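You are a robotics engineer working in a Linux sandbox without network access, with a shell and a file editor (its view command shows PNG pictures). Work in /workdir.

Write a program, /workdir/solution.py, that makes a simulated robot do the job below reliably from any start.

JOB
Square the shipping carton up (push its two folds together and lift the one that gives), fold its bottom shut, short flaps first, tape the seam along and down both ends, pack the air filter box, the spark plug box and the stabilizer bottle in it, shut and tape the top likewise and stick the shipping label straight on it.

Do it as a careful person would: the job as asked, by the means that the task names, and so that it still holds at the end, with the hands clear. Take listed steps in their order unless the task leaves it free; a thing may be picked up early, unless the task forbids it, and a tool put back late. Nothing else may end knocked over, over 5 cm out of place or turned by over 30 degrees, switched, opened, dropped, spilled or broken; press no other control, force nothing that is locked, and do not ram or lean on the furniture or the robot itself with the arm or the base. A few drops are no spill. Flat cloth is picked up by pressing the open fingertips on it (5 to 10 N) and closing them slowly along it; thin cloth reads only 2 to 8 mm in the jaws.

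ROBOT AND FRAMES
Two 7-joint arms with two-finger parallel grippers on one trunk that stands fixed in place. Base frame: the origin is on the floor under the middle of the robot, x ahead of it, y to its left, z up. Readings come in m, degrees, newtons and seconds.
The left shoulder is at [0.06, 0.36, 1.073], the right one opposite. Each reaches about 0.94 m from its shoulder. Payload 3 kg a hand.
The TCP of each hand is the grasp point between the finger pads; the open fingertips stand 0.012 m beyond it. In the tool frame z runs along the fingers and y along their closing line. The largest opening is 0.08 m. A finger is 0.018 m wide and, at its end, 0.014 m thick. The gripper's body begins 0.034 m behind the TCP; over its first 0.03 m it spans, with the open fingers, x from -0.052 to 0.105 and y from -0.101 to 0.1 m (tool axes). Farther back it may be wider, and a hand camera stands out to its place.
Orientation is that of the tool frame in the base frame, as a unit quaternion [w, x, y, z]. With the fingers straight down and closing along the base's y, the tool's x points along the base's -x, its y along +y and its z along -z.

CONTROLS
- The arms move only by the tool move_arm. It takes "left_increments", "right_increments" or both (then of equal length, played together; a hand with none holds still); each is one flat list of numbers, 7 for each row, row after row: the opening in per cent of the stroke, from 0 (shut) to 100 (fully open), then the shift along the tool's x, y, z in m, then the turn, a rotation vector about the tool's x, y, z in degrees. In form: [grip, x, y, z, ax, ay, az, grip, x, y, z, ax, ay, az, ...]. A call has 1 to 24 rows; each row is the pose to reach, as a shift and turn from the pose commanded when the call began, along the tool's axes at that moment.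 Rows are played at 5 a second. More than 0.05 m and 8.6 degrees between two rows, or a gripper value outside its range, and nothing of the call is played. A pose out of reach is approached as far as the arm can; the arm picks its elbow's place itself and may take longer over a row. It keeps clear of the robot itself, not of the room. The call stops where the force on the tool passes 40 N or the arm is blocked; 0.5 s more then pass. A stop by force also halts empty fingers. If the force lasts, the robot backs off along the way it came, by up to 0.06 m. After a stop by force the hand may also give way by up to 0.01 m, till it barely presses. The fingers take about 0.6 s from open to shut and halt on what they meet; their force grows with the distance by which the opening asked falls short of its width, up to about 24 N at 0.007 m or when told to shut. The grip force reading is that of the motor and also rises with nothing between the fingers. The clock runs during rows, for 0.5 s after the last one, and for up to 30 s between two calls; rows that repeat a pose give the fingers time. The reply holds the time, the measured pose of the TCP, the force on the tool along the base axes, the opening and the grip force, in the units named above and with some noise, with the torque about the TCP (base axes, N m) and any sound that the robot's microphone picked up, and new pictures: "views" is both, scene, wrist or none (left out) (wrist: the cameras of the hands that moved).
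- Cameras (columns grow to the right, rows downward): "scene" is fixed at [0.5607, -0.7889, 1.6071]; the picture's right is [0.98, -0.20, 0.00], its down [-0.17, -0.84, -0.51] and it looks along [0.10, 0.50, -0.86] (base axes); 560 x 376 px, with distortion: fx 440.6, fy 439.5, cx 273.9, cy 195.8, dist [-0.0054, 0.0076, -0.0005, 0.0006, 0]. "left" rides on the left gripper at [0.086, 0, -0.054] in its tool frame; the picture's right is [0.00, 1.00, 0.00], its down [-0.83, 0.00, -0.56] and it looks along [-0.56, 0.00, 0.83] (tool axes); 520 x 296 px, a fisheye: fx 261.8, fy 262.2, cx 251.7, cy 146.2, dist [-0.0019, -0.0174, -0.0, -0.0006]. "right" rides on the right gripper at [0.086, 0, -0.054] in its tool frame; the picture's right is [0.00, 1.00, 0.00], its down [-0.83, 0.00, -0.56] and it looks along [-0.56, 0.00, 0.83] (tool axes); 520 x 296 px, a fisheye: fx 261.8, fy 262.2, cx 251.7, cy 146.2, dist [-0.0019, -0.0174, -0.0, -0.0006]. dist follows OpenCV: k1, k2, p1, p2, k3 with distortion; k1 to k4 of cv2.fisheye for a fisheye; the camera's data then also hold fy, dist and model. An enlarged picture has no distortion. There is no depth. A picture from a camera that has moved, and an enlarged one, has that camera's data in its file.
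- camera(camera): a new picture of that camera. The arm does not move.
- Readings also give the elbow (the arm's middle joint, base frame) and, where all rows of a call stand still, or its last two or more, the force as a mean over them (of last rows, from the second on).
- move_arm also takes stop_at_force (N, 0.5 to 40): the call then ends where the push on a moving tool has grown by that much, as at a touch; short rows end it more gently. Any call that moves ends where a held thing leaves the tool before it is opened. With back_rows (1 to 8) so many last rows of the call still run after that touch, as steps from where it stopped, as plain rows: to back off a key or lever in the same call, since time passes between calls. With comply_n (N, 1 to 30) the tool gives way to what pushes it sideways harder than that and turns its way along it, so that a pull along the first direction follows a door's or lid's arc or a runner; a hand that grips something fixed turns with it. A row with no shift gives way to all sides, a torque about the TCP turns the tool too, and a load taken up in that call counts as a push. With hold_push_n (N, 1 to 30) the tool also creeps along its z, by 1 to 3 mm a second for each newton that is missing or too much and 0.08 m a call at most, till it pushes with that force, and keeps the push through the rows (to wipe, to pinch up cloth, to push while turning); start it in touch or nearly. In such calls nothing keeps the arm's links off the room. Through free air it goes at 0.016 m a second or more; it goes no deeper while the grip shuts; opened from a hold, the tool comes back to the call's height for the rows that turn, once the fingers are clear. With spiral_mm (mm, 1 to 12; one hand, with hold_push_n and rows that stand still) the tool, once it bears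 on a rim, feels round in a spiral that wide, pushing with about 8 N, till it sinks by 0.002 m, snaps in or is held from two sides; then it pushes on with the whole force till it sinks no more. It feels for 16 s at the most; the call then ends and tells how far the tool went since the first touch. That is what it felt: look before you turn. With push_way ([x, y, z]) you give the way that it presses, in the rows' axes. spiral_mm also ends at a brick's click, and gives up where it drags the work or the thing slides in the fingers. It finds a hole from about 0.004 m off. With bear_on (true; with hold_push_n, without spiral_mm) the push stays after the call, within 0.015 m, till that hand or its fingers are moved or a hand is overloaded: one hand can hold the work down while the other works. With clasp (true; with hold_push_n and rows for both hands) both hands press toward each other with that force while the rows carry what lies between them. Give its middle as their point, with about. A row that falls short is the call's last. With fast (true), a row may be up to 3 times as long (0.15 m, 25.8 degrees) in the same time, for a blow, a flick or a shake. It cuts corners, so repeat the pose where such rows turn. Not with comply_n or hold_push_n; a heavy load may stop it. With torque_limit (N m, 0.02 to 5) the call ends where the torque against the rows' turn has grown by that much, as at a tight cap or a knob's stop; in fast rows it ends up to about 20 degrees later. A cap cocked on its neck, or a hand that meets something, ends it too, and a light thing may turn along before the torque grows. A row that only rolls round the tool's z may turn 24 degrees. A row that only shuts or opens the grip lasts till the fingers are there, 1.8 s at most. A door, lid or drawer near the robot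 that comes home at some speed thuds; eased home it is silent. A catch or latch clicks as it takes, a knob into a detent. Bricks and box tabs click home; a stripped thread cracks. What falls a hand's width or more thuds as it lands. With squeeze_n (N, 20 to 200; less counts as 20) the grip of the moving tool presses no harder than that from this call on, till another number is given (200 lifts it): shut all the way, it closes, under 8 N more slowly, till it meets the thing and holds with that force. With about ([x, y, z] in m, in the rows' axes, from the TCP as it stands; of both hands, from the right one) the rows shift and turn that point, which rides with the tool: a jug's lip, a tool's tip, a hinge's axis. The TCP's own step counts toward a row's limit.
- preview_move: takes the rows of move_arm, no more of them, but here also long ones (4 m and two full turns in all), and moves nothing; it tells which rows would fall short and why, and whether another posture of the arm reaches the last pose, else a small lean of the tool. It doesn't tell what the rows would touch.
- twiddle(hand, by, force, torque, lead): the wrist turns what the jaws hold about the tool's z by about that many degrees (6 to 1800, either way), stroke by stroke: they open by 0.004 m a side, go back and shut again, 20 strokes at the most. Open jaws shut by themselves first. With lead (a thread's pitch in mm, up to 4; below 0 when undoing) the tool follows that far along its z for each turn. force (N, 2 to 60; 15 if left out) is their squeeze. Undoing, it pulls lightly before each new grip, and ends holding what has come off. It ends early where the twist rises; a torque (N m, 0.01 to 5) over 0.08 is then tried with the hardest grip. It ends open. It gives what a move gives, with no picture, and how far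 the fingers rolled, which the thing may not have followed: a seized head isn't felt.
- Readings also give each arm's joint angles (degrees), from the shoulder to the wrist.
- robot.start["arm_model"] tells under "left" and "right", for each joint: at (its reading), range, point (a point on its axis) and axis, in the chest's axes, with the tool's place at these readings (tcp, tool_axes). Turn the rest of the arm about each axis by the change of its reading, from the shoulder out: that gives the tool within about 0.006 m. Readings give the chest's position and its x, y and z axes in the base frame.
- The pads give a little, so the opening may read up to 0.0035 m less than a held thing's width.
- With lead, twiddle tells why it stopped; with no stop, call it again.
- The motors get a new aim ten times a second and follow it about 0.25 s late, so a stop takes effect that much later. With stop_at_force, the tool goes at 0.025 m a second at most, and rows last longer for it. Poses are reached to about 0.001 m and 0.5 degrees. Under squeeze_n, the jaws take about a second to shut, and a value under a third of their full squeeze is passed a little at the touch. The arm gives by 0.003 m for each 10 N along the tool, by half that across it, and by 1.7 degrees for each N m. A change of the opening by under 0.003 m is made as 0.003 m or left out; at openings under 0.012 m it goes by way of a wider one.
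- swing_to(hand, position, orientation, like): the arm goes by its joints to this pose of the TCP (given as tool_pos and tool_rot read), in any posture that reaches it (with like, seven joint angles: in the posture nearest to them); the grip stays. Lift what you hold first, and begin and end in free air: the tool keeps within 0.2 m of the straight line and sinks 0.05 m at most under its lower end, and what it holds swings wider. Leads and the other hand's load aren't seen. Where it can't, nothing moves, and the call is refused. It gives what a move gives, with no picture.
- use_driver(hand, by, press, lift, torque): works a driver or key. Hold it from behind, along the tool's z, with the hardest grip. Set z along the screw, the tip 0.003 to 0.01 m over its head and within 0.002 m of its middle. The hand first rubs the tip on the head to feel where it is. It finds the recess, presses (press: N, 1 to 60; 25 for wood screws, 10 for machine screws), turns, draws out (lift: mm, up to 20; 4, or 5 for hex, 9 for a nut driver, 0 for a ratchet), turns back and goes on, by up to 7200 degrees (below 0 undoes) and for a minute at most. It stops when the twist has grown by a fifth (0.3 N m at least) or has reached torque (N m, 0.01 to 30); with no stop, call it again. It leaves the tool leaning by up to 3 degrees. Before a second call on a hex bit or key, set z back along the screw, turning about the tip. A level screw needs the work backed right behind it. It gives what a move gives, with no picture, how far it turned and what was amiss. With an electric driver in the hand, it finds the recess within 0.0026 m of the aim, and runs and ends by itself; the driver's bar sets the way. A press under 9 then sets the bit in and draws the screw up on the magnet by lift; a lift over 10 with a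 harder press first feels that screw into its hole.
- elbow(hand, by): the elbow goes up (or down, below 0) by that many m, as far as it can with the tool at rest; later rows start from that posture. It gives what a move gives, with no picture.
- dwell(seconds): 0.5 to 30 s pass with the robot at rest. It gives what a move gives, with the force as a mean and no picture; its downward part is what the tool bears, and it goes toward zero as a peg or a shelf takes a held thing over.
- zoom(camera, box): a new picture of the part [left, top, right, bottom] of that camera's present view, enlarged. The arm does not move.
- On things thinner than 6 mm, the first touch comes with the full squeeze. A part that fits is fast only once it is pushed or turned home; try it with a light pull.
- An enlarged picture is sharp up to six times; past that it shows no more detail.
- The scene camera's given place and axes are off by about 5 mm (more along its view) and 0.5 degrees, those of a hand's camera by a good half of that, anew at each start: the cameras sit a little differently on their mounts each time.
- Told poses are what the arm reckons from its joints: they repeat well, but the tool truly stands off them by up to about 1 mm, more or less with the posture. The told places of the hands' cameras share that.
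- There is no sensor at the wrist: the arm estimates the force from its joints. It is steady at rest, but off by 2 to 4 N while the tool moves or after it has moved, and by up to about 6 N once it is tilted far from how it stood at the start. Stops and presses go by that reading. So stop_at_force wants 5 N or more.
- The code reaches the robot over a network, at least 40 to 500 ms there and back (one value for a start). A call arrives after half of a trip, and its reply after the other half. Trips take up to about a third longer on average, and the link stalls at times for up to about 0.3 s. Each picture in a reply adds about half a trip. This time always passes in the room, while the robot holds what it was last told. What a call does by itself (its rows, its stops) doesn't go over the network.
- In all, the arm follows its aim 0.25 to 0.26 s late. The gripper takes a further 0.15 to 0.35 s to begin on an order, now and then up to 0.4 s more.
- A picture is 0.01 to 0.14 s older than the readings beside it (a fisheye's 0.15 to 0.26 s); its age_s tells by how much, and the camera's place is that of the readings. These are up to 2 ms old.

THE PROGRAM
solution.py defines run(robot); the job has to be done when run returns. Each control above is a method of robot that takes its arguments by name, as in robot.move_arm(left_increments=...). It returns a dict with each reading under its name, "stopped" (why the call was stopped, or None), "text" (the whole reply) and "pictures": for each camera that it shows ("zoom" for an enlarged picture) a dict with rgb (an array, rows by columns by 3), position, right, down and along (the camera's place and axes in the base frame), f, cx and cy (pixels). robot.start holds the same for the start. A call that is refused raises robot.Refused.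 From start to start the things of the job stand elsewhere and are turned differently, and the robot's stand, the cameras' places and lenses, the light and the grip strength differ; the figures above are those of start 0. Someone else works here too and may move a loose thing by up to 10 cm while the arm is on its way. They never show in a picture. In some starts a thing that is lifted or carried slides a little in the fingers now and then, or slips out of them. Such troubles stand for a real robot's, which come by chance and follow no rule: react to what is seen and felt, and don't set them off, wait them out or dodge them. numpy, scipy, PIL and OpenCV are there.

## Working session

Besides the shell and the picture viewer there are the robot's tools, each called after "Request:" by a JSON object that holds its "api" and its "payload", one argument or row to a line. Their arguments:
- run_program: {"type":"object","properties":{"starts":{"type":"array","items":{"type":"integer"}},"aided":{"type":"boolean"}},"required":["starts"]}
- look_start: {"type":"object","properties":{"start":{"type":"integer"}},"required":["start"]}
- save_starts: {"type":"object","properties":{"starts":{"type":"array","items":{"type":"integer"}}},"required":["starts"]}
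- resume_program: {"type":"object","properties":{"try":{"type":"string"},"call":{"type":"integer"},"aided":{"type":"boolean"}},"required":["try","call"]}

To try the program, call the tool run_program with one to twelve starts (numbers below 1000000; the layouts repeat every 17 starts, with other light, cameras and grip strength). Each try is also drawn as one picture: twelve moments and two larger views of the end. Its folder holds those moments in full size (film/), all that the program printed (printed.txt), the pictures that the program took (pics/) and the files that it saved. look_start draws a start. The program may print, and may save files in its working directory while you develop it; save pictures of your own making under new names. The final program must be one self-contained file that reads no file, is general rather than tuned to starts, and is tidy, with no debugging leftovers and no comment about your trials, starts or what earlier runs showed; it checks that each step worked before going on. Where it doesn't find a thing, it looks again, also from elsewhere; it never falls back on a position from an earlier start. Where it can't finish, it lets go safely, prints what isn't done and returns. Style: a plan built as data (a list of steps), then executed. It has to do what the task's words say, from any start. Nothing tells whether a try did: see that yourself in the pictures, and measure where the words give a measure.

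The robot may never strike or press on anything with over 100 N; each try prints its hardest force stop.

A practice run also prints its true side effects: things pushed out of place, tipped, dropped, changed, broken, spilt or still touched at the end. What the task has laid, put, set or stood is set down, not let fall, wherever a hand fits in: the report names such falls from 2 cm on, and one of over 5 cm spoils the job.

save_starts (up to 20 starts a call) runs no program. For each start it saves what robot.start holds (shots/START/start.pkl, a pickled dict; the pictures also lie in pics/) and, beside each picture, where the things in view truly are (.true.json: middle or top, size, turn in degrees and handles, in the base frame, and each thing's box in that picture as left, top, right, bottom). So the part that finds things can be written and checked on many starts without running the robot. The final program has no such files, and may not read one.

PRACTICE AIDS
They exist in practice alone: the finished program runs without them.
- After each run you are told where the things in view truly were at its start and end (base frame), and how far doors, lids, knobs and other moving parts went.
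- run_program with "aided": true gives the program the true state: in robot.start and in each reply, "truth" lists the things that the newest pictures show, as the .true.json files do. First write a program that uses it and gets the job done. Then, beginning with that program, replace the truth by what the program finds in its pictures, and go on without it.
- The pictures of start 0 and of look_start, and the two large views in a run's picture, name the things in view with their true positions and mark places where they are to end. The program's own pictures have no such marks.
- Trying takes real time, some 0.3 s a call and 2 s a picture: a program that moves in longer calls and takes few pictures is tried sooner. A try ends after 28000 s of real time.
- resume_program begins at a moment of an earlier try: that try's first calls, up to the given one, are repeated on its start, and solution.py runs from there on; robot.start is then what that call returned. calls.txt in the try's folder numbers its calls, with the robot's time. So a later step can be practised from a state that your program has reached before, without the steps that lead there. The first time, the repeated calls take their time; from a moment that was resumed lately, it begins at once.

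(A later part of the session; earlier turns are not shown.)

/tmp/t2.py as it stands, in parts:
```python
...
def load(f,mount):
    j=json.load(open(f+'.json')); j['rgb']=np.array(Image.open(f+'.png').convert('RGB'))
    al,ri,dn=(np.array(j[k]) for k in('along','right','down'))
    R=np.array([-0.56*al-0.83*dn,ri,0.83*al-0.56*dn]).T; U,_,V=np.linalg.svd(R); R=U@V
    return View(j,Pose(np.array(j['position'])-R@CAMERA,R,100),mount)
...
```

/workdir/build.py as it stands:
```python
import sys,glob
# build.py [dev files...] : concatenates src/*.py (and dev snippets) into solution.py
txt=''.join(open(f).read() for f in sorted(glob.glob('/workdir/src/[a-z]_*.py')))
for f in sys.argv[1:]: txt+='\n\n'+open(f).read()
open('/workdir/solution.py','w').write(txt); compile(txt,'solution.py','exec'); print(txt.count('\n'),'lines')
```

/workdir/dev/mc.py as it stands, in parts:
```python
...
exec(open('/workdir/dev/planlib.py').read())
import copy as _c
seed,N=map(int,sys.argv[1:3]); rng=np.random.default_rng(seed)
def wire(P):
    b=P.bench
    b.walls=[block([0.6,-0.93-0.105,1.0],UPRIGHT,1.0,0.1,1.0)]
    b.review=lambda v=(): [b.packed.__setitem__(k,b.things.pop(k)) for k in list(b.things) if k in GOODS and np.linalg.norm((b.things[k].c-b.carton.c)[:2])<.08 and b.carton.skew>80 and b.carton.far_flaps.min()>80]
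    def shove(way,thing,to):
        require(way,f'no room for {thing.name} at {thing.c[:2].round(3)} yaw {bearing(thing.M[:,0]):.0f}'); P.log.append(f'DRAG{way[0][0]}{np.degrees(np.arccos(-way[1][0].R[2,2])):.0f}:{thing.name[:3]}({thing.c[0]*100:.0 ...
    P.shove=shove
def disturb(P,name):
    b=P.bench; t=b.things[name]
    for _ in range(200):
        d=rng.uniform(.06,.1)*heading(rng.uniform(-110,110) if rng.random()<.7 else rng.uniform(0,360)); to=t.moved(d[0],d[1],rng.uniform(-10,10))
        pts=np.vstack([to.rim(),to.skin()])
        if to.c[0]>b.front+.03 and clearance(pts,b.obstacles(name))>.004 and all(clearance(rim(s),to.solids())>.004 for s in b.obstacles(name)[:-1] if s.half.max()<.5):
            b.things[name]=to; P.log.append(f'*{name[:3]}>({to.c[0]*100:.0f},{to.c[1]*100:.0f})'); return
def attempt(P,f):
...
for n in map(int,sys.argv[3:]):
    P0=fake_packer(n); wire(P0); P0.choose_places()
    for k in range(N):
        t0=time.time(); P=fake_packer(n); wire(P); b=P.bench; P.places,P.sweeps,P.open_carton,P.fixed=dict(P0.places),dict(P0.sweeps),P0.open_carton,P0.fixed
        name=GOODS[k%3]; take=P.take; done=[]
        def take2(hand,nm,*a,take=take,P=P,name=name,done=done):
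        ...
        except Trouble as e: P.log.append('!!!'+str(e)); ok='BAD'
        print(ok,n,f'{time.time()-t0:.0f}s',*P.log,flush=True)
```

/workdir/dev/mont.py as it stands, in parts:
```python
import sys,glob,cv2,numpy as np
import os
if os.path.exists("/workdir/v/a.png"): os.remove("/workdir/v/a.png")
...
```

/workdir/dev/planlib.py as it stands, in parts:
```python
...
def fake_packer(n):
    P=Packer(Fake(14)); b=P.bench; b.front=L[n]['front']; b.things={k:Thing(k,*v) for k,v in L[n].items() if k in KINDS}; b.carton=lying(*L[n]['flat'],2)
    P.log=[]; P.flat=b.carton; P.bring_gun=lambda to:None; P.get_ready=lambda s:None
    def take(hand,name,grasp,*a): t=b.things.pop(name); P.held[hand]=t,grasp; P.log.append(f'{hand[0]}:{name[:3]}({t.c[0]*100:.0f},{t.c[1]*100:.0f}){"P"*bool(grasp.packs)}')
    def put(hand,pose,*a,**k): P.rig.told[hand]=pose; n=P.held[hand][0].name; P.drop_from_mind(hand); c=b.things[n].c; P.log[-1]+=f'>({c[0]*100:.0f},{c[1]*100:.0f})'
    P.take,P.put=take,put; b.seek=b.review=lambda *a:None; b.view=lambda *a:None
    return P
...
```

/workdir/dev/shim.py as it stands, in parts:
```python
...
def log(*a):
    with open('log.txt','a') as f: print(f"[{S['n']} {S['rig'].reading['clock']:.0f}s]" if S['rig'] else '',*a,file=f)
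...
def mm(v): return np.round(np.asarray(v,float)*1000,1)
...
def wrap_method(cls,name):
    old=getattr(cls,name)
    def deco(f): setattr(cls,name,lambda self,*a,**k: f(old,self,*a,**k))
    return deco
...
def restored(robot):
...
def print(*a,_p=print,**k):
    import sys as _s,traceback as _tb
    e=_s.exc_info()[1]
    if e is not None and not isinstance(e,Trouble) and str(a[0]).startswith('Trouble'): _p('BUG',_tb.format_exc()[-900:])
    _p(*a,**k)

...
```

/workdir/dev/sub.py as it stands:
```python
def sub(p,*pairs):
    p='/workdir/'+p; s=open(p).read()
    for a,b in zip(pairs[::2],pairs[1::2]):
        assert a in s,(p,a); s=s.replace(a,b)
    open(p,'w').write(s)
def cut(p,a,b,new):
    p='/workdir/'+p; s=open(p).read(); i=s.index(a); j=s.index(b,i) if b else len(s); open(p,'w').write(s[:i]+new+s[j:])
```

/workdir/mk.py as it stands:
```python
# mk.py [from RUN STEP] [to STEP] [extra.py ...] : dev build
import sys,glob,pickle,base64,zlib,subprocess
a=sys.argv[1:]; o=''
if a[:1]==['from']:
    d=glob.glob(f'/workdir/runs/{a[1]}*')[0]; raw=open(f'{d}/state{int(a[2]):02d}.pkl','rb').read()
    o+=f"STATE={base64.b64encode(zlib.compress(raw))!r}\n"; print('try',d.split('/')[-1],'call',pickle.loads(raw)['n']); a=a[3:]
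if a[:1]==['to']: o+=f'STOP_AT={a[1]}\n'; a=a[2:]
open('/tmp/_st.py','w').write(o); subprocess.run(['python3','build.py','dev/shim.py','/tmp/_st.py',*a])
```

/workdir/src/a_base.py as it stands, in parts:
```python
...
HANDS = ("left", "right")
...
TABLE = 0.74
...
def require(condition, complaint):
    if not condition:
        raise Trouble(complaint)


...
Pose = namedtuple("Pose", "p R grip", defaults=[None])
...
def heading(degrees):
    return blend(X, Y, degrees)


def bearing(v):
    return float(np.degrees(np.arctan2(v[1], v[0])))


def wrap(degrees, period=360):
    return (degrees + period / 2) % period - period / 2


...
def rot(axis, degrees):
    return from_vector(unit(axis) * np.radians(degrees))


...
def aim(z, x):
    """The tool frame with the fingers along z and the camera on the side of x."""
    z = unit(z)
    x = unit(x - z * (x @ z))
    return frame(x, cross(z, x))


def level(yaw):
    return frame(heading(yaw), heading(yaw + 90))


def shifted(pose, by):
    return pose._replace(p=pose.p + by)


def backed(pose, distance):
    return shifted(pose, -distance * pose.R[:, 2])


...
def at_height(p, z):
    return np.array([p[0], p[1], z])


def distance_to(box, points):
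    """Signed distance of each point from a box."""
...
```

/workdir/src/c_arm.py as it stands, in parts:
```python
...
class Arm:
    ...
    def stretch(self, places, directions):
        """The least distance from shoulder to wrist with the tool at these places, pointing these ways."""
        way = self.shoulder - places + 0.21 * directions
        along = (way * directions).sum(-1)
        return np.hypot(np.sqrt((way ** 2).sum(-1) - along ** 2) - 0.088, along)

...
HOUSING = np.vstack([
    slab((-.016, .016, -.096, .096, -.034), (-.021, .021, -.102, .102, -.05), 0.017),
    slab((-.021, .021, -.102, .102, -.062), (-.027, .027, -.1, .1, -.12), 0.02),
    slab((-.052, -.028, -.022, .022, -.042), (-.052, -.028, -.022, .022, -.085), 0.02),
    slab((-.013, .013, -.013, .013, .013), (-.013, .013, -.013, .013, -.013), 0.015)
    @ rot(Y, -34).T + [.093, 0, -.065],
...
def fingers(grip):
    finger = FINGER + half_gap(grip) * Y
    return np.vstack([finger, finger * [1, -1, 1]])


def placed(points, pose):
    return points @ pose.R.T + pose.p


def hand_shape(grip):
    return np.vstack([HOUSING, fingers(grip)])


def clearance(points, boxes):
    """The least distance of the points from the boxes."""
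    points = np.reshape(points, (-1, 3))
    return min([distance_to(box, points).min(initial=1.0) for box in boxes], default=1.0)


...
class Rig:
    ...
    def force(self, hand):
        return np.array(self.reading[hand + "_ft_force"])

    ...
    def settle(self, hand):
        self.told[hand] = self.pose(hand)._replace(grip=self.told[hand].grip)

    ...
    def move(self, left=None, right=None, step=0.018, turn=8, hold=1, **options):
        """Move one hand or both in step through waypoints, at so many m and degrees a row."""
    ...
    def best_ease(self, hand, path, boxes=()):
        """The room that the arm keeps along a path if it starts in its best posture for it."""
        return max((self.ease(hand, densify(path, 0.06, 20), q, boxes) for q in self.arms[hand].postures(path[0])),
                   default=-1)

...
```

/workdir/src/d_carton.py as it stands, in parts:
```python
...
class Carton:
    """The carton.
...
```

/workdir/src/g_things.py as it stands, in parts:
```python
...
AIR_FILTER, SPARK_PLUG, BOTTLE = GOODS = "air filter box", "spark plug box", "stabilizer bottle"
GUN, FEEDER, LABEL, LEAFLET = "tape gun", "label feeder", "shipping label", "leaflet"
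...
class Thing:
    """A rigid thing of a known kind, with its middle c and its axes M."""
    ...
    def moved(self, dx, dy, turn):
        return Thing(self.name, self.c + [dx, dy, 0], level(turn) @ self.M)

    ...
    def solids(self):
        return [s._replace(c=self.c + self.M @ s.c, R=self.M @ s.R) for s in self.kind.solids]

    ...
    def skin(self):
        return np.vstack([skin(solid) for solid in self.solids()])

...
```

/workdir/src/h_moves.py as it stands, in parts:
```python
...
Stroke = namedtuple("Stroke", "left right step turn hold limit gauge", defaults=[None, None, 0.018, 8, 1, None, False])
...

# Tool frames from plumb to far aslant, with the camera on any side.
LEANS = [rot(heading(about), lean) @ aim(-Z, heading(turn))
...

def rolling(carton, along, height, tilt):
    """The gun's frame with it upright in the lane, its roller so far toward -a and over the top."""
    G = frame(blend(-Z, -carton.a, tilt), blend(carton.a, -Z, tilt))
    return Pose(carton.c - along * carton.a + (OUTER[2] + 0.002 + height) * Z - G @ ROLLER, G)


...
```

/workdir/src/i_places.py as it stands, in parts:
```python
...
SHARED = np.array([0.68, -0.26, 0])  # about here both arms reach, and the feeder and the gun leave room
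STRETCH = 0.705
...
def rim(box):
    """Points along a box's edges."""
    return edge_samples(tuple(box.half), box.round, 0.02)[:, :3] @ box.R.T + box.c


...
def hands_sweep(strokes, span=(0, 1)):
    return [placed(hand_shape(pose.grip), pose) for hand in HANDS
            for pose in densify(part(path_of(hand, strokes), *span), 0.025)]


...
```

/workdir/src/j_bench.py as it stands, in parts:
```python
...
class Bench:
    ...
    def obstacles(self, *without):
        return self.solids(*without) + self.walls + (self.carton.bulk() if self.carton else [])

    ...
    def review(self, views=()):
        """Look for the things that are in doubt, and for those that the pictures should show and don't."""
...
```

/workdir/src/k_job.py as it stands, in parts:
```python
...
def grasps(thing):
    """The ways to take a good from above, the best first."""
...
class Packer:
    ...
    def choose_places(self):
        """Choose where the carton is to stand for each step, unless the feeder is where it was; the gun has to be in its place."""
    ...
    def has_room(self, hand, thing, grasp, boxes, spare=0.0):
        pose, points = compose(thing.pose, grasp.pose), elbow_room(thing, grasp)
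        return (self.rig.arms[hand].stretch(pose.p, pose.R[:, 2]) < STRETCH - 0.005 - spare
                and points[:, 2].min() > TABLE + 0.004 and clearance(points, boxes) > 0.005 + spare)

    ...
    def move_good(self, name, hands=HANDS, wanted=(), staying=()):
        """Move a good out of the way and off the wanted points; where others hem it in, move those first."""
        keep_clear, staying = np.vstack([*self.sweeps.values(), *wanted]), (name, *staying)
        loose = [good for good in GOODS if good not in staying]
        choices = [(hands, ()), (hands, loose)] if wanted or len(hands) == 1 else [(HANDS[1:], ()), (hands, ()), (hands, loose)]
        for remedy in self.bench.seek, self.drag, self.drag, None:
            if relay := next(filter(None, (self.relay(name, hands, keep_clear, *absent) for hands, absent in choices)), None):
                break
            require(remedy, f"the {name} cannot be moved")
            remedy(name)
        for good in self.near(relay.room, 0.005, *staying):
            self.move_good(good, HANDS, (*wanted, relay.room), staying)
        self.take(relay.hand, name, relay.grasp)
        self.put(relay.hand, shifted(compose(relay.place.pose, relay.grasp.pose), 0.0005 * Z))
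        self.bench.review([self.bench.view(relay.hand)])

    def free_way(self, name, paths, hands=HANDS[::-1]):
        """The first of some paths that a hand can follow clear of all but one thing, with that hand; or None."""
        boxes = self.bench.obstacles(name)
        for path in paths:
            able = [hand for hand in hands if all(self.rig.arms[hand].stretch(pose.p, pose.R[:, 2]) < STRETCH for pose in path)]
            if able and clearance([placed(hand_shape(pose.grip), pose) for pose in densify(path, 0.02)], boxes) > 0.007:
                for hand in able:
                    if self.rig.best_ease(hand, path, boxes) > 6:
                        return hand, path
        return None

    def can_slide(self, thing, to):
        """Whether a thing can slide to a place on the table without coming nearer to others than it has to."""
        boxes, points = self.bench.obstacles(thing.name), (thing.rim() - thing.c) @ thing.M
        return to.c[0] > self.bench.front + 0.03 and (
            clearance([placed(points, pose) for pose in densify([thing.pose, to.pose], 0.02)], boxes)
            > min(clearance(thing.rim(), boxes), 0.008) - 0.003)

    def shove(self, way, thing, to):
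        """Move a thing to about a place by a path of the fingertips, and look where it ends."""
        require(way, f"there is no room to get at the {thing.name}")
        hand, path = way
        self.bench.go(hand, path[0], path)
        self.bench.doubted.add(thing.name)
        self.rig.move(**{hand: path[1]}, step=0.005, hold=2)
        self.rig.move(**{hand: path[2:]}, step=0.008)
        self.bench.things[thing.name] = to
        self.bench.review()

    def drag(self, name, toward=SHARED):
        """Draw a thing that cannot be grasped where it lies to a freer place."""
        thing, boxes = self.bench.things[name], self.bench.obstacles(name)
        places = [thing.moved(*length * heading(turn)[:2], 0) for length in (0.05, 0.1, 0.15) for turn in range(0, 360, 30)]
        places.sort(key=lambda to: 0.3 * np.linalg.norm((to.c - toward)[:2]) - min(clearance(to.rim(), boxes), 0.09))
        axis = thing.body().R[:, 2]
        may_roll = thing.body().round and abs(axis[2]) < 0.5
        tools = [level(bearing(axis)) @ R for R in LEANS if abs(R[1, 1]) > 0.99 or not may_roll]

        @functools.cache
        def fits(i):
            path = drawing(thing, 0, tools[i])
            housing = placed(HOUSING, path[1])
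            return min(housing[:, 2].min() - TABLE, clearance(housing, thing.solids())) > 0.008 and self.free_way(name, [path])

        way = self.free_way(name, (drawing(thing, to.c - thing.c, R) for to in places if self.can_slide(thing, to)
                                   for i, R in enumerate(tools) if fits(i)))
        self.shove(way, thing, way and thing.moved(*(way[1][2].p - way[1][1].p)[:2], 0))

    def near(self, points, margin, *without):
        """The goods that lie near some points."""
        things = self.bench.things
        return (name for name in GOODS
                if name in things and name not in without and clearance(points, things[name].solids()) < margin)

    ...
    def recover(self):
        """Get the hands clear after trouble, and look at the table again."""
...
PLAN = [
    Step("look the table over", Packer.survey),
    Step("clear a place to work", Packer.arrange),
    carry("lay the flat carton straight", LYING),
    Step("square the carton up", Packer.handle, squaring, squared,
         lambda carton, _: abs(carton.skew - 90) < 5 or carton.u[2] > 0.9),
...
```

```bash
cd /workdir && python3 - <<'E'
exec(open('dev/sub.py').read())
cut('src/h_moves.py','# Tool frames from plumb','def rolling(','''def touches(thing):
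    """Ways to press on a thing with the fingertips: over its middle or a box's ends, from plumb to far aslant."""
    body, heights = thing.body(), np.arange(TABLE + 0.13, TABLE, -0.0005)[:, None] * Z
    ends = [0] if body.round else np.array([0, 1, -1]) * (body.half[0] - 0.013)
    may_roll, yaw = body.round and abs(body.R[2, 2]) < 0.5, bearing(body.R[:, 2])
    for lean, end, about, turn in itertools.product((0, 14, 30, 45, 60), ends, *[range(0, 360, 30)] * 2):
        R = rot(heading(yaw + about), lean) @ aim(-Z, heading(yaw + turn))
        if (about and not lean) or (may_roll and abs(R[:, 1] @ heading(yaw + 90)) < 0.99):
            continue
        tips = fingers(20) @ R.T
        places = at_height(body.c + end * body.R[:, 0], 0) - tips[tips[:, 2] < tips[:, 2].min() + 0.001].mean(0) + heights
        gaps = np.min([distance_to(solid, places[:, None] + tips).min(1) for solid in thing.solids()], 0)
        press = Pose(places[np.argmax(gaps < 0)] - 0.0035 * Z, R, 20)
        if min(placed(HOUSING, press)[:, 2].min() - TABLE, clearance(placed(HOUSING, press), thing.solids())) > 0.008:
            yield press


def drawing(press, shift):
    """The fingertips come down on a thing and draw it over the table."""
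    over = shifted(press, 0.012 * Z)
    return [shifted(backed(over, 0.03), 0.05 * Z), backed(over, 0.03), over, press,
            shifted(press, shift), shifted(press, shift + 0.04 * Z)]


''')
sub('src/k_job.py','''        self.rig.move(**{hand: path[1]}, step=0.005, hold=2)
        self.rig.move(**{hand: path[2:]}, step=0.008)''','''        self.rig.move(**{hand: path[1:-2]}, step=0.005, hold=2)
        self.rig.move(**{hand: path[-2:]}, step=0.008)''')
cut('src/k_job.py','        places = [thing.moved(*length * heading(turn)[:2], 0) for length','    def near(self','''
        def cost(to):
            hemmed_in = name in GOODS and not any(
                self.has_room(hand, to, grasp, boxes, 0.01) for grasp in grasps(to) for hand in HANDS)
            return hemmed_in + 0.3 * np.linalg.norm((to.c - toward)[:2]) - min(clearance(to.rim(), boxes), 0.09)

        places = [thing.moved(*length * heading(turn)[:2], 0) for length in (0.05, 0.1, 0.15) for turn in range(0, 360, 30)]
        places = sorted((to for to in places if self.can_slide(thing, to)), key=cost)
        presses = list(itertools.islice((press for press in touches(thing) if self.free_way(name, [drawing(press, 0)])), 16))
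        way = self.free_way(name, (drawing(press, to.c - thing.c) for to in places for press in presses))
        self.shove(way, thing, way and thing.moved(*(way[1][-2].p - way[1][-3].p)[:2], 0))

''')
s=open('dev/mc.py').read()
s=s.replace("seed,N=map(int,sys.argv[1:3]); rng=np.random.default_rng(seed)","seed,N=map(int,sys.argv[1:3]); ONLY=os.environ.get('ONLY')").replace("import copy as _c","import os")
s=s.replace("P0=fake_packer(n); wire(P0); P0.choose_places()","""P0=fake_packer(n); wire(P0); f=f'/tmp/places{n}.pkl'; D=lambda k:dict(c=k.c,M=k.M,flaps=k.flaps,far_flaps=k.far_flaps,skew=k.skew)
    if not os.path.exists(f):
        P0.choose_places(); pickle.dump(({PLAN.index(s):D(k) for s,k in P0.places.items()},{PLAN.index(s):p for s,p in P0.sweeps.items()},D(P0.open_carton),P0.fixed),open(f,'wb'))
    a,b_,c,P0.fixed=pickle.load(open(f,'rb')); P0.places={PLAN[i]:Carton(**d) for i,d in a.items()}; P0.sweeps={PLAN[i]:p for i,p in b_.items()}; P0.open_carton=Carton(**c)""")
s=s.replace("        t0=time.time(); P=fake_packer(n)","        if os.environ.get('K') and str(k) not in os.environ['K'].split(','): continue\n        rng=np.random.default_rng([seed,n,k]); t0=time.time(); P=fake_packer(n)")
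s=s.replace("name=GOODS[k%3]","name=GOODS[int(ONLY) if ONLY else k%3]").replace("print(ok,n,","print(ok,n,f'k{k}',")
s=s.replace("P.log.append(f'*{name[:3]}>({to.c[0]*100:.0f},{to.c[1]*100:.0f})')","P.log.append(f'*{name[:3]}>({to.c[0]*100:.0f},{to.c[1]*100:.0f})gap{clearance(pts,b.things[FEEDER].solids())*1000:.0f}')")
open('dev/mc.py','w').write(s)
E
cat > /tmp/t7.py <<'E'
import sys; sys.argv=['x','1','0']
exec(open('/workdir/dev/mc.py').read())
for n,x,y,yaw in ((0,.8887,-.1651,51),(0,.862,-.139,50),(0,.84,-.144,41),(1,.816,.081,80),(1,.806,.081,75),(3,.813,.005,123),(9,.921,-.095,44),(9,.931,-.089,37),(11,.774,.093,98),(12,.78,.067,79)):
    P=fake_packer(n); wire(P); b=P.bench; t=b.things[SPARK_PLUG]=Thing(SPARK_PLUG,[x,y,.753],level(yaw)); t0=time.time()
    gap=clearance(np.vstack([t.rim(),t.skin()]),b.things[FEEDER].solids())
    try: P.drag(SPARK_PLUG)
    except Trouble as e: P.log.append('!!!')
    print(n,f'gap {gap*1000:.0f}',b.things[FEEDER].c.round(2),f'{time.time()-t0:.0f}s',*P.log,flush=True)
E
export OMP_NUM_THREADS=1 OPENBLAS_NUM_THREADS=1; python3 /tmp/t7.py
```

```text
0 gap 68 [ 0.72 -0.08  0.82] 5s DRAGr30:spa(89,-17)>(86,-21)
0 gap 30 [ 0.72 -0.08  0.82] 9s DRAGr14:spa(86,-14)>(86,-24)
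0 gap 11 [ 0.72 -0.08  0.82] 9s DRAGr30:spa(84,-14)>(84,-24)
1 gap 10 [0.87 0.07 0.82] 10s !!!
1 gap 17 [0.87 0.07 0.82] 10s !!!
3 gap 44 [0.9  0.07 0.82] 4s DRAGl14:spa(81,0)>(76,9)
9 gap 69 [0.79 0.02 0.82] 7s DRAGr45:spa(92,-10)>(90,-14)
9 gap 72 [0.79 0.02 0.82] 7s DRAGr45:spa(93,-9)>(91,-13)
11 gap 25 [0.85 0.11 0.82] 12s DRAGr45:spa(77,9)>(85,-4)
12 gap 13 [0.84 0.04 0.82] 12s !!!
```

```bash
cd /workdir && python3 - <<'E'
exec(open('dev/sub.py').read())
sub('src/k_job.py','''    def free_way(self, name, paths, hands=HANDS[::-1]):
        """The first of some paths that a hand can follow clear of all but one thing, with that hand; or None."""
        boxes = self.bench.obstacles(name)''','''    def free_way(self, name, paths, hands=HANDS[::-1], absent=()):
        """The first of some paths to a thing that a hand can follow clear of the others, with that hand; or None."""
        boxes = self.bench.obstacles(name, *absent)''',
'''    def can_slide(self, thing, to):''','''    def can_slide(self, thing, to, absent=()):''',
'''self.bench.obstacles(thing.name), (thing.rim()''','''self.bench.obstacles(thing.name, *absent), (thing.rim()''',
'''        require(way, f"there is no room to get at the {thing.name}")
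        hand, path = way
''','''        hand, path = way
''',
'''        for remedy in self.bench.seek, self.drag, self.drag, None:''','''        drag = functools.partial(self.drag, staying=staying)
        for remedy in self.bench.seek, drag, drag, None:''')
cut('src/k_job.py','    def drag(self, name','    def near(self','''    def way_to_drag(self, thing, toward, absent):
        """How to draw a thing to a freer place, if there is any way."""
        name, boxes = thing.name, self.bench.obstacles(thing.name, *absent)

        def cost(to):
            hemmed_in = name in GOODS and not any(
                self.has_room(hand, to, grasp, boxes, 0.01) for grasp in grasps(to) for hand in HANDS)
            return hemmed_in + 0.3 * np.linalg.norm((to.c - toward)[:2]) - min(clearance(to.rim(), boxes), 0.09)

        places = [thing.moved(*length * heading(turn)[:2], 0) for length in (0.05, 0.1, 0.15) for turn in range(0, 360, 30)]
        places = sorted((to for to in places if self.can_slide(thing, to, absent)), key=cost)
        presses = (press for press in touches(thing) if self.free_way(name, [drawing(press, 0)], absent=absent))
        return self.free_way(name, (drawing(press, to.c - thing.c)
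                                    for to, press in itertools.product(places, itertools.islice(presses, 16))), absent=absent)

    def drag(self, name, toward=SHARED, staying=()):
        """Draw a thing that cannot be grasped where it lies to a freer place; where goods hem it in, move those first."""
        thing, loose = self.bench.things[name], [good for good in GOODS if good not in staying]
        way = self.way_to_drag(thing, toward, ()) or self.way_to_drag(thing, toward, loose)
        require(way, f"there is no room to get at the {name}")
        shift = way[1][-2].p - way[1][-3].p
        room = np.vstack(hands_sweep([Stroke(way[1])]) + [thing.rim() + on * shift for on in np.linspace(0.3, 1, 6)])
        for good in self.near(room, 0.004, name, *staying):
            self.move_good(good, HANDS, [room], staying)
        self.shove(way, thing, thing.moved(*shift[:2], 0))

''')
E
export OMP_NUM_THREADS=1 OPENBLAS_NUM_THREADS=1
sed -i 's/P=fake_packer(n); wire(P); b=P.bench; t=/P=fake_packer(n); wire(P); P.choose_places(); b=P.bench; t=/; s/try: P.drag(SPARK_PLUG)/try: P.move_good(SPARK_PLUG)/; s/P.log.append(.!!!.)/P.log.append("!!!"+str(e))/; s/in ((0,.8887.*):/in ((1,.816,.081,80),(1,.806,.081,75),(12,.78,.067,79),(9,.921,-.095,44)):/' /tmp/t7.py
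sed -i 's/require(way,f.no room for[^;]*; P.log/P.log/' dev/mc.py; python3 /tmp/t7.py
```

```text
1 gap 10 [0.87 0.07 0.82] 21s !!!there is no room to get at the spark plug box
1 gap 17 [0.87 0.07 0.82] 23s !!!there is no room to get at the spark plug box
12 gap 13 [0.84 0.04 0.82] 31s l:air(64,2)P>(58,23) DRAGr45:spa(78,7)>(69,2) r:spa(69,2)>(66,10)
9 gap 69 [0.79 0.02 0.82] 8s DRAGr45:spa(92,-10)>(90,-14) r:spa(90,-14)>(61,15)
```

```bash
cd /workdir && cat > /tmp/t8.py <<'E'
import sys; sys.argv=['x','1','0']
exec(open('/workdir/dev/mc.py').read())
P=fake_packer(1); wire(P); b=P.bench; t=b.things[SPARK_PLUG]=Thing(SPARK_PLUG,[.816,.081,.753],level(80))
boxes=b.obstacles(*GOODS); rows=[]
for press in touches(t):
    path=drawing(press,0)
    if all(G.arms['left'].stretch(p.p,p.R[:,2])<STRETCH for p in path):
        c=[clearance(placed(hand_shape(20),p),boxes) for p in path]; rows.append((min(c),np.round(np.array(c)*1000),press))
rows.sort(key=lambda r:-r[0])
for c,cs,press in rows[:8]: print(cs,press.p.round(3),press.R[:,2].round(2),press.R[:,0].round(2),round(G.best_ease('left',drawing(press,0),boxes)))
E
python3 /tmp/t8.py
```

```text
[29.  6.  2.  2.  2. -1.] [0.822 0.119 0.776] [-0.   -0.87 -0.5 ] [-0.   -0.5   0.87] 15
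[28.  3.  2.  6.  6. -1.] [0.826 0.127 0.784] [ 0.71 -0.   -0.71] [-0.61  0.5  -0.61] 37
[28.  3.  2.  6.  6. -1.] [0.826 0.127 0.784] [ 0.71 -0.   -0.71] [ 0.61 -0.5   0.61] 38
[30. -2. -3. -1. -1. -1.] [0.832 0.127 0.782] [ 0.5  -0.   -0.87] [-0.75  0.5  -0.43] 38
[30. -2. -3. -1. -1. -1.] [0.832 0.127 0.782] [ 0.5  -0.   -0.87] [ 0.75 -0.5   0.43] 38
[33.  3. -2. -2. -2. -3.] [0.822 0.111 0.777] [ 0.25 -0.43 -0.87] [-0.43  0.75 -0.5 ] 37
[33.  3. -2. -2. -2. -3.] [0.822 0.111 0.777] [ 0.25 -0.43 -0.87] [ 0.43 -0.75  0.5 ] 25
[30. -1.  1.  1.  1. -3.] [0.823 0.112 0.777] [ 0.43 -0.25 -0.87] [-0.75  0.43 -0.5 ] 38
```

```bash
cd /workdir && python3 - <<'E'
exec(open('dev/sub.py').read())
sub('src/k_job.py','[drawing(press, 0)], absent=absent','[drawing(press, 0)[:-2]], absent=absent')
E
export OMP_NUM_THREADS=1 OPENBLAS_NUM_THREADS=1; python3 /tmp/t7.py
ONLY=1 nohup python3 dev/mc.py 3 6 0 1 2 3 4 5 6 7 8 > /tmp/mc1.txt 2>&1 &
ONLY=1 nohup python3 dev/mc.py 3 6 9 10 11 12 13 14 15 16 > /tmp/mc2.txt 2>&1 &
sleep 380; grep -c . /tmp/mc1.txt /tmp/mc2.txt
```

```text
1 gap 10 [0.87 0.07 0.82] 26s l:air(65,8)P>(58,20) l:sta(73,12)P>(68,23) DRAGr60:spa(82,8)>(69,1) l:spa(69,1)P>(71,5)
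1 gap 17 [0.87 0.07 0.82] 12s DRAGr30:spa(81,8)>(76,-1) r:spa(76,-1)P>(58,18)
12 gap 13 [0.84 0.04 0.82] 13s DRAGr45:spa(78,7)>(78,-3) r:spa(78,-3)>(61,13)
9 gap 69 [0.79 0.02 0.82] 9s DRAGr45:spa(92,-10)>(90,-14) r:spa(90,-14)>(61,15)
/tmp/mc1.txt:17
/tmp/mc2.txt:16
```

```bash
cd /workdir && for i in $(seq 55); do pgrep -f mc.py >/dev/null || break; sleep 10; done; grep -c . /tmp/mc1.txt /tmp/mc2.txt; grep -h "BAD\|DRAG\|Error" /tmp/mc1.txt /tmp/mc2.txt | sed 's/^\(... [0-9]* k[0-9]* [0-9]*s\).*\*/\1 */' | cut -c1-170
```

```text
/tmp/mc1.txt:54
/tmp/mc2.txt:48
ok  0 k0 12s *spa>(84,-15)gap22 ~ DRAGr14:spa(84,-15)>(87,-19) r:spa(87,-19)>(58,8) l:air(61,-7)P>(63,18) | r:air(63,18)P>(62,-29) r:spa(58,8)P>(71,-28) r:sta(68,9)P>(67,
ok  1 k2 25s *spa>(77,8)gap49 ~ DRAGl14:spa(77,8)>(72,-0) l:spa(72,-0)P>(68,20) | r:air(58,15)P>(62,-21) l:spa(68,20)P>(61,18) r:spa(61,18)P>(71,-21) r:sta(73,12)P>(67,-2
ok  1 k3 25s *spa>(78,7)gap45 ~ DRAGl14:spa(78,7)>(73,-1) r:spa(73,-1)>(76,5) | r:air(58,15)P>(62,-21) l:spa(76,5)>(66,5) r:spa(66,5)P>(71,-21) r:sta(73,12)P>(67,-21)
ok  1 k4 25s *spa>(82,6)gap11 ~ DRAGr60:spa(82,6)>(73,1) r:spa(73,1)>(76,5) | r:air(58,15)P>(62,-21) l:spa(76,5)>(66,5) r:spa(66,5)P>(71,-21) r:sta(73,12)P>(67,-21)
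BAD 1 k5 43s *spa>(82,6)gap8 ~ ~ ~ !!!there is no room to get at the spark plug box
ok  2 k0 24s *spa>(77,4)gap6 ~ DRAGr14:spa(77,4)>(72,2) l:spa(72,2)>(63,13) l:sta(62,-6)P>(78,18) | l:air(67,21)P>(61,5) r:air(61,5)P>(62,-21) r:spa(63,13)P>(71,-21) l:st
ok  2 k1 24s *spa>(74,7)gap40 ~ DRAGl14:spa(74,7)>(74,-3) r:spa(74,-3)>(63,13) l:sta(62,-6)P>(78,18) | l:air(67,21)P>(71,5) r:air(71,5)P>(62,-21) r:spa(63,13)P>(71,-21) l
ok  3 k1 17s *spa>(76,-2)gap90 ~ DRAGl30:spa(76,-2)>(67,3) l:spa(67,3)>(63,5) r:spa(63,5)P>(75,-17) l:sta(78,20)P>(66,10) r:sta(66,10)P>(71,-17)
ok  3 k3 12s *spa>(83,7)gap4 ~ DRAGl14:spa(83,7)>(68,7) l:spa(68,7)P>(68,8) r:spa(68,8)P>(75,-17) l:sta(78,20)P>(66,10) r:sta(66,10)P>(71,-17)
ok  4 k0 21s *spa>(72,-3)gap43 ~ DRAGr14:spa(72,-3)>(63,2) l:spa(63,2)P>(63,3) r:spa(63,3)P>(70,-23) r:sta(63,23)P>(66,-23)
ok  4 k4 15s *spa>(78,1)gap16 ~ DRAGl14:spa(78,1)>(63,1) l:spa(63,1)>(63,3) r:spa(63,3)P>(70,-23) r:sta(63,23)P>(66,-23)
ok  4 k5 13s *spa>(80,3)gap29 ~ DRAGl14:spa(80,3)>(65,3) l:spa(65,3)P>(66,3) r:spa(66,3)P>(70,-23) r:sta(63,23)P>(66,-23)
ok  9 k0 35s *spa>(90,-7)gap35 ~ DRAGr45:spa(90,-7)>(90,-17) r:spa(90,-17)>(71,18) l:sta(67,5)P>(78,15) | r:air(63,18)P>(66,-19) l:spa(71,18)>(63,13) r:spa(63,13)P>(75,-1
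ok  9 k1 40s *spa>(97,-25)gap228 ~ DRAGr60:spa(97,-25)>(89,-12) l:sta(67,5)P>(73,15) r:spa(89,-12)>(66,5) | r:air(63,18)>(63,-42) r:air(63,-42)P>(66,-19) l:spa(66,5)>(66,
ok  9 k5 38s *spa>(96,-24)gap211 ~ DRAGr45:spa(96,-24)>(91,-15) l:sta(67,5)P>(73,18) r:spa(91,-15)>(68,8) | r:air(63,18)>(63,-42) r:air(63,-42)P>(66,-19) l:spa(68,8)>(66,
ok  11 k4 33s *spa>(79,8)gap30 ~ DRAGr45:spa(79,8)>(79,-2) l:spa(79,-2)>(73,20) | l:air(63,15)>(63,8) r:air(63,8)P>(66,-17) l:spa(73,20)P>(63,13) r:spa(63,13)P>(75,-17) r
ok  14 k1 31s *spa>(77,-4)gap7 ~ DRAGl45:spa(77,-4)>(67,-4) DRAGr30:spa(67,-4)>(59,1) l:spa(59,1)>(61,5) r:spa(61,5)P>(71,-21) l:sta(83,15)P>(68,8) r:sta(68,8)P>(67,-21)
ok  15 k0 10s *spa>(82,5)gap55 ~ DRAGl14:spa(82,5)>(67,5) l:spa(67,5)P>(68,5) r:spa(68,5)P>(70,-25) r:sta(58,23)P>(66,-25)
ok  15 k1 10s *spa>(78,2)gap29 ~ DRAGl14:spa(78,2)>(63,2) l:spa(63,2)P>(63,3) r:spa(63,3)P>(70,-25) r:sta(58,23)P>(66,-25)
ok  15 k2 9s *spa>(83,3)gap24 ~ DRAGl14:spa(83,3)>(70,10) l:spa(70,10)P>(68,8) r:spa(68,8)P>(70,-25) r:sta(58,23)P>(66,-25)
ok  15 k5 10s *spa>(79,3)gap44 ~ DRAGl14:spa(79,3)>(64,3) l:spa(64,3)P>(66,3) r:spa(66,3)P>(70,-25) r:sta(58,23)P>(66,-25)
```

```bash
cd /workdir && cat > /tmp/exp.py <<'E'
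@wrap_method(Packer,'shove')
def _(old,self,way,thing,to):
    R=way[1][0].R; old(self,way,thing,to); t=self.bench.things[thing.name]
    print('shove',thing.name,way[0],'lean',round(np.degrees(np.arccos(-R[2,2]))),'y_z',R[2,1].round(2),'asked',mm(to.c-thing.c)[:2],'got',mm(t.c-thing.c)[:2],'turn',round(wrap(bearing(t.M[:,0])-bearing(thing.M[:,0]),180)),'z',t.c[2].round(3),'F',S.get('F'))
@wrap_method(Rig,'move')
def _(old,self,*a,**k):
    r=old(self,*a,**k)
    if k.get('step')==0.005 and k.get('hold')==2: S['F']=[self.force(h).round() for h in HANDS if h in k]
    return r
def run(robot):
    P,i=restored(robot); b=P.bench
    for h in HANDS: P.rig.settle(h)
    b.doubted.add(SPARK_PLUG); b.review()
    P.drag(SPARK_PLUG)
    for lean,side,shift in ((45,0,(-.02,-.05)),(60,0,(0,-.05)),(45,1,(0,.05)),(30,1,(0,-.05)),(0,0,(0,.05)),(60,0,(0.0,.04))):
        t=b.things[SPARK_PLUG]; s=np.array([*shift,0])
        ps=(p for p in touches(t) if abs(np.degrees(np.arccos(-p.R[2,2]))-lean)<2 and (abs(p.R[2,1])>.3)==bool(side))
        way=P.free_way(SPARK_PLUG,(drawing(p,s) for p in ps))
        if way:
            try: P.shove(way,t,t.moved(*shift,0))
            except Trouble as e: print('T',e); P.recover()
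        else: print('no way',lean,side)
E
python3 mk.py from 106_start68 1 /tmp/exp.py
```

```text
2602 lines
try 106_start68 call 16
```

Request:
{"api": "resume_program", "payload": {
  "try": "106_start68",
  "call": 35
}}

```text
start 68: the program ran to its end; ended at 317 s after 68 calls; force stops 0; side effects: none; picture: runs/108_start68/film.png
truly, at the start (base frame, m): shipping carton middle [0.63, -0.319, 0.742], turned -74.0 degrees; air filter box middle [0.607, -0.07, 0.756], turned -45.0 degrees; shipping carton inside top [0.587, -0.332, 0.818], turned -74.0 degrees; spark plug box middle [0.814, -0.211, 0.753], turned -126.0 degrees; stabilizer bottle middle [0.684, 0.096, 0.779], turned -14.0 degrees; shipping label middle [0.725, -0.084, 0.815], turned -94.0 degrees; shipping carton back bottom flap middle [0.586, -0.488, 0.751], turned to 0.0 degrees (shut 90.0, open 0.0); shipping carton front bottom flap middle [0.544, -0.344, 0.742], turned to 0.0 degrees (shut 90.0, open 0.0); shipping carton left bottom flap middle [0.538, -0.309, 0.748], turned to 0.0 degrees (shut 90.0, open 0.0); shipping carton right bottom flap middle [0.6, -0.521, 0.744], turned to -0.0 degrees (shut 90.0, open 0.0); shipping carton back wall middle [0.671, -0.463, 0.751], turned to 178.0 degrees (shut 90.0, open 0.0); shipping carton left wall middle [0.62, -0.286, 0.748], turned to 2.0 degrees (shut 90.0, open 0.0); label feeder middle [0.751, -0.086, 0.777], turned -94.0 degrees; shipping carton right wall middle [0.681, -0.497, 0.744], turned to 2.0 degrees (shut 90.0, open 0.0); shipping carton back top flap middle [0.757, -0.439, 0.751], turned to 0.0 degrees (shut 90.0, open 0.0); shipping carton left top flap middle [0.702, -0.262, 0.748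], turned to 0.0 degrees (shut 90.0, open 0.0)
truly, at the end (base frame, m): shipping carton middle [0.63, -0.319, 0.742], turned -74.0 degrees; air filter box middle [0.607, -0.07, 0.756], turned -45.0 degrees; shipping carton inside top [0.587, -0.332, 0.818], turned -74.0 degrees; spark plug box middle [0.846, -0.211, 0.753], turned -131.0 degrees; stabilizer bottle middle [0.684, 0.096, 0.779], turned -14.0 degrees; shipping label middle [0.725, -0.084, 0.815], turned -94.0 degrees; shipping carton left top flap middle [0.702, -0.262, 0.748], turned to 0.0 degrees (shut 90.0, open 0.0); shipping carton front top flap middle [0.715, -0.295, 0.742], turned to 0.0 degrees (shut 90.0, open 0.0); shipping carton left wall middle [0.62, -0.286, 0.748], turned to 2.0 degrees (shut 90.0, open 0.0); label feeder middle [0.751, -0.086, 0.777], turned -94.0 degrees; shipping carton back top flap middle [0.757, -0.439, 0.751], turned to 0.0 degrees (shut 90.0, open 0.0); shipping carton back wall middle [0.671, -0.463, 0.751], turned to 178.0 degrees (shut 90.0, open 0.0); shipping carton left bottom flap middle [0.538, -0.309, 0.748], turned to 0.0 degrees (shut 90.0, open 0.0); shipping carton front bottom flap middle [0.544, -0.344, 0.742], turned to 0.0 degrees (shut 90.0, open 0.0); shipping carton right wall middle [0.681, -0.497, 0.744], turned to 2.0 degrees (shut 90.0, open 0.0); shipping carton back bottom flap middle [0.586, -0.488, 0.751], turned to 0.0 degrees (shut 90.0, open 0.0)
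truly, parts that move: shipping carton back bottom flap turns from 90 (shut) to 0 (open) degrees: 0 at the start, 0 to 0 on the way, 0 at the end; shipping carton front bottom flap turns from 90 (shut) to 0 (open) degrees: 0 at the start, 0 to 0 on the way, 0 at the end; shipping carton left bottom flap turns from 90 (shut) to 0 (open) degrees: 0 at the start, 0 to 0 on the way, 0 at the end; shipping carton right bottom flap turns from 90 (shut) to 0 (open) degrees: -0 at the start, -0 to -0 on the way, -0 at the end; shipping carton back wall turns from 90 (shut) to 0 (open) degrees: 178 at the start, 178 to 178 on the way, 178 at the end; shipping carton left wall turns from 90 (shut) to 0 (open) degrees: 2 at the start, 2 to 2 on the way, 2 at the end; shipping carton right wall turns from 90 (shut) to 0 (open) degrees: 2 at the start, 2 to 2 on the way, 2 at the end; shipping carton back top flap turns from 90 (shut) to 0 (open) degrees: 0 at the start, 0 to 0 on the way, 0 at the end
shove spark plug box right lean 30 y_z 0.25 asked [-25.  -43.3] got [-24.5 -42.3] turn -2 z 0.753 F [array([-2., -0.,  4.])]
solution.py:2597: RuntimeWarning: invalid value encountered in arccos
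  ps=(p for p in touches(t) if abs(np.degrees(np.arccos(-p.R[2,2]))-lean)<2 and (abs(p.R[2,1])>.3)==bool(side))
shove spark plug box right lean 45 y_z 0.0 asked [-20. -50.] got [-19.9 -48.9] turn 0 z 0.753 F [array([-2.,  1.,  7.])]
shove spark plug box right lean 60 y_z 0.0 asked [  0. -50.] got [ -1.6 -19.1] turn 0 z 0.753 F [array([0., 1., 7.])]
shove spark plug box right lean 45 y_z -0.35 asked [ 0. 50.] got [ 0.3 49.2] turn 0 z 0.753 F [array([-4., -1.,  7.])]
shove spark plug box right lean 30 y_z -0.5 asked [  0. -50.] got [ -0.4 -49. ] turn 0 z 0.753 F [array([-0.,  0.,  7.])]
shove spark plug box right lean 0 y_z 0.0 asked [ 0. 50.] got [ 0.7 50.1] turn 1 z 0.753 F [array([-3.,  1.,  5.])]
shove spark plug box right lean 60 y_z 0.0 asked [ 0. 40.] got [ 1.6 13.7] turn -3 z 0.753 F [array([-1., -1.,  6.])]
```

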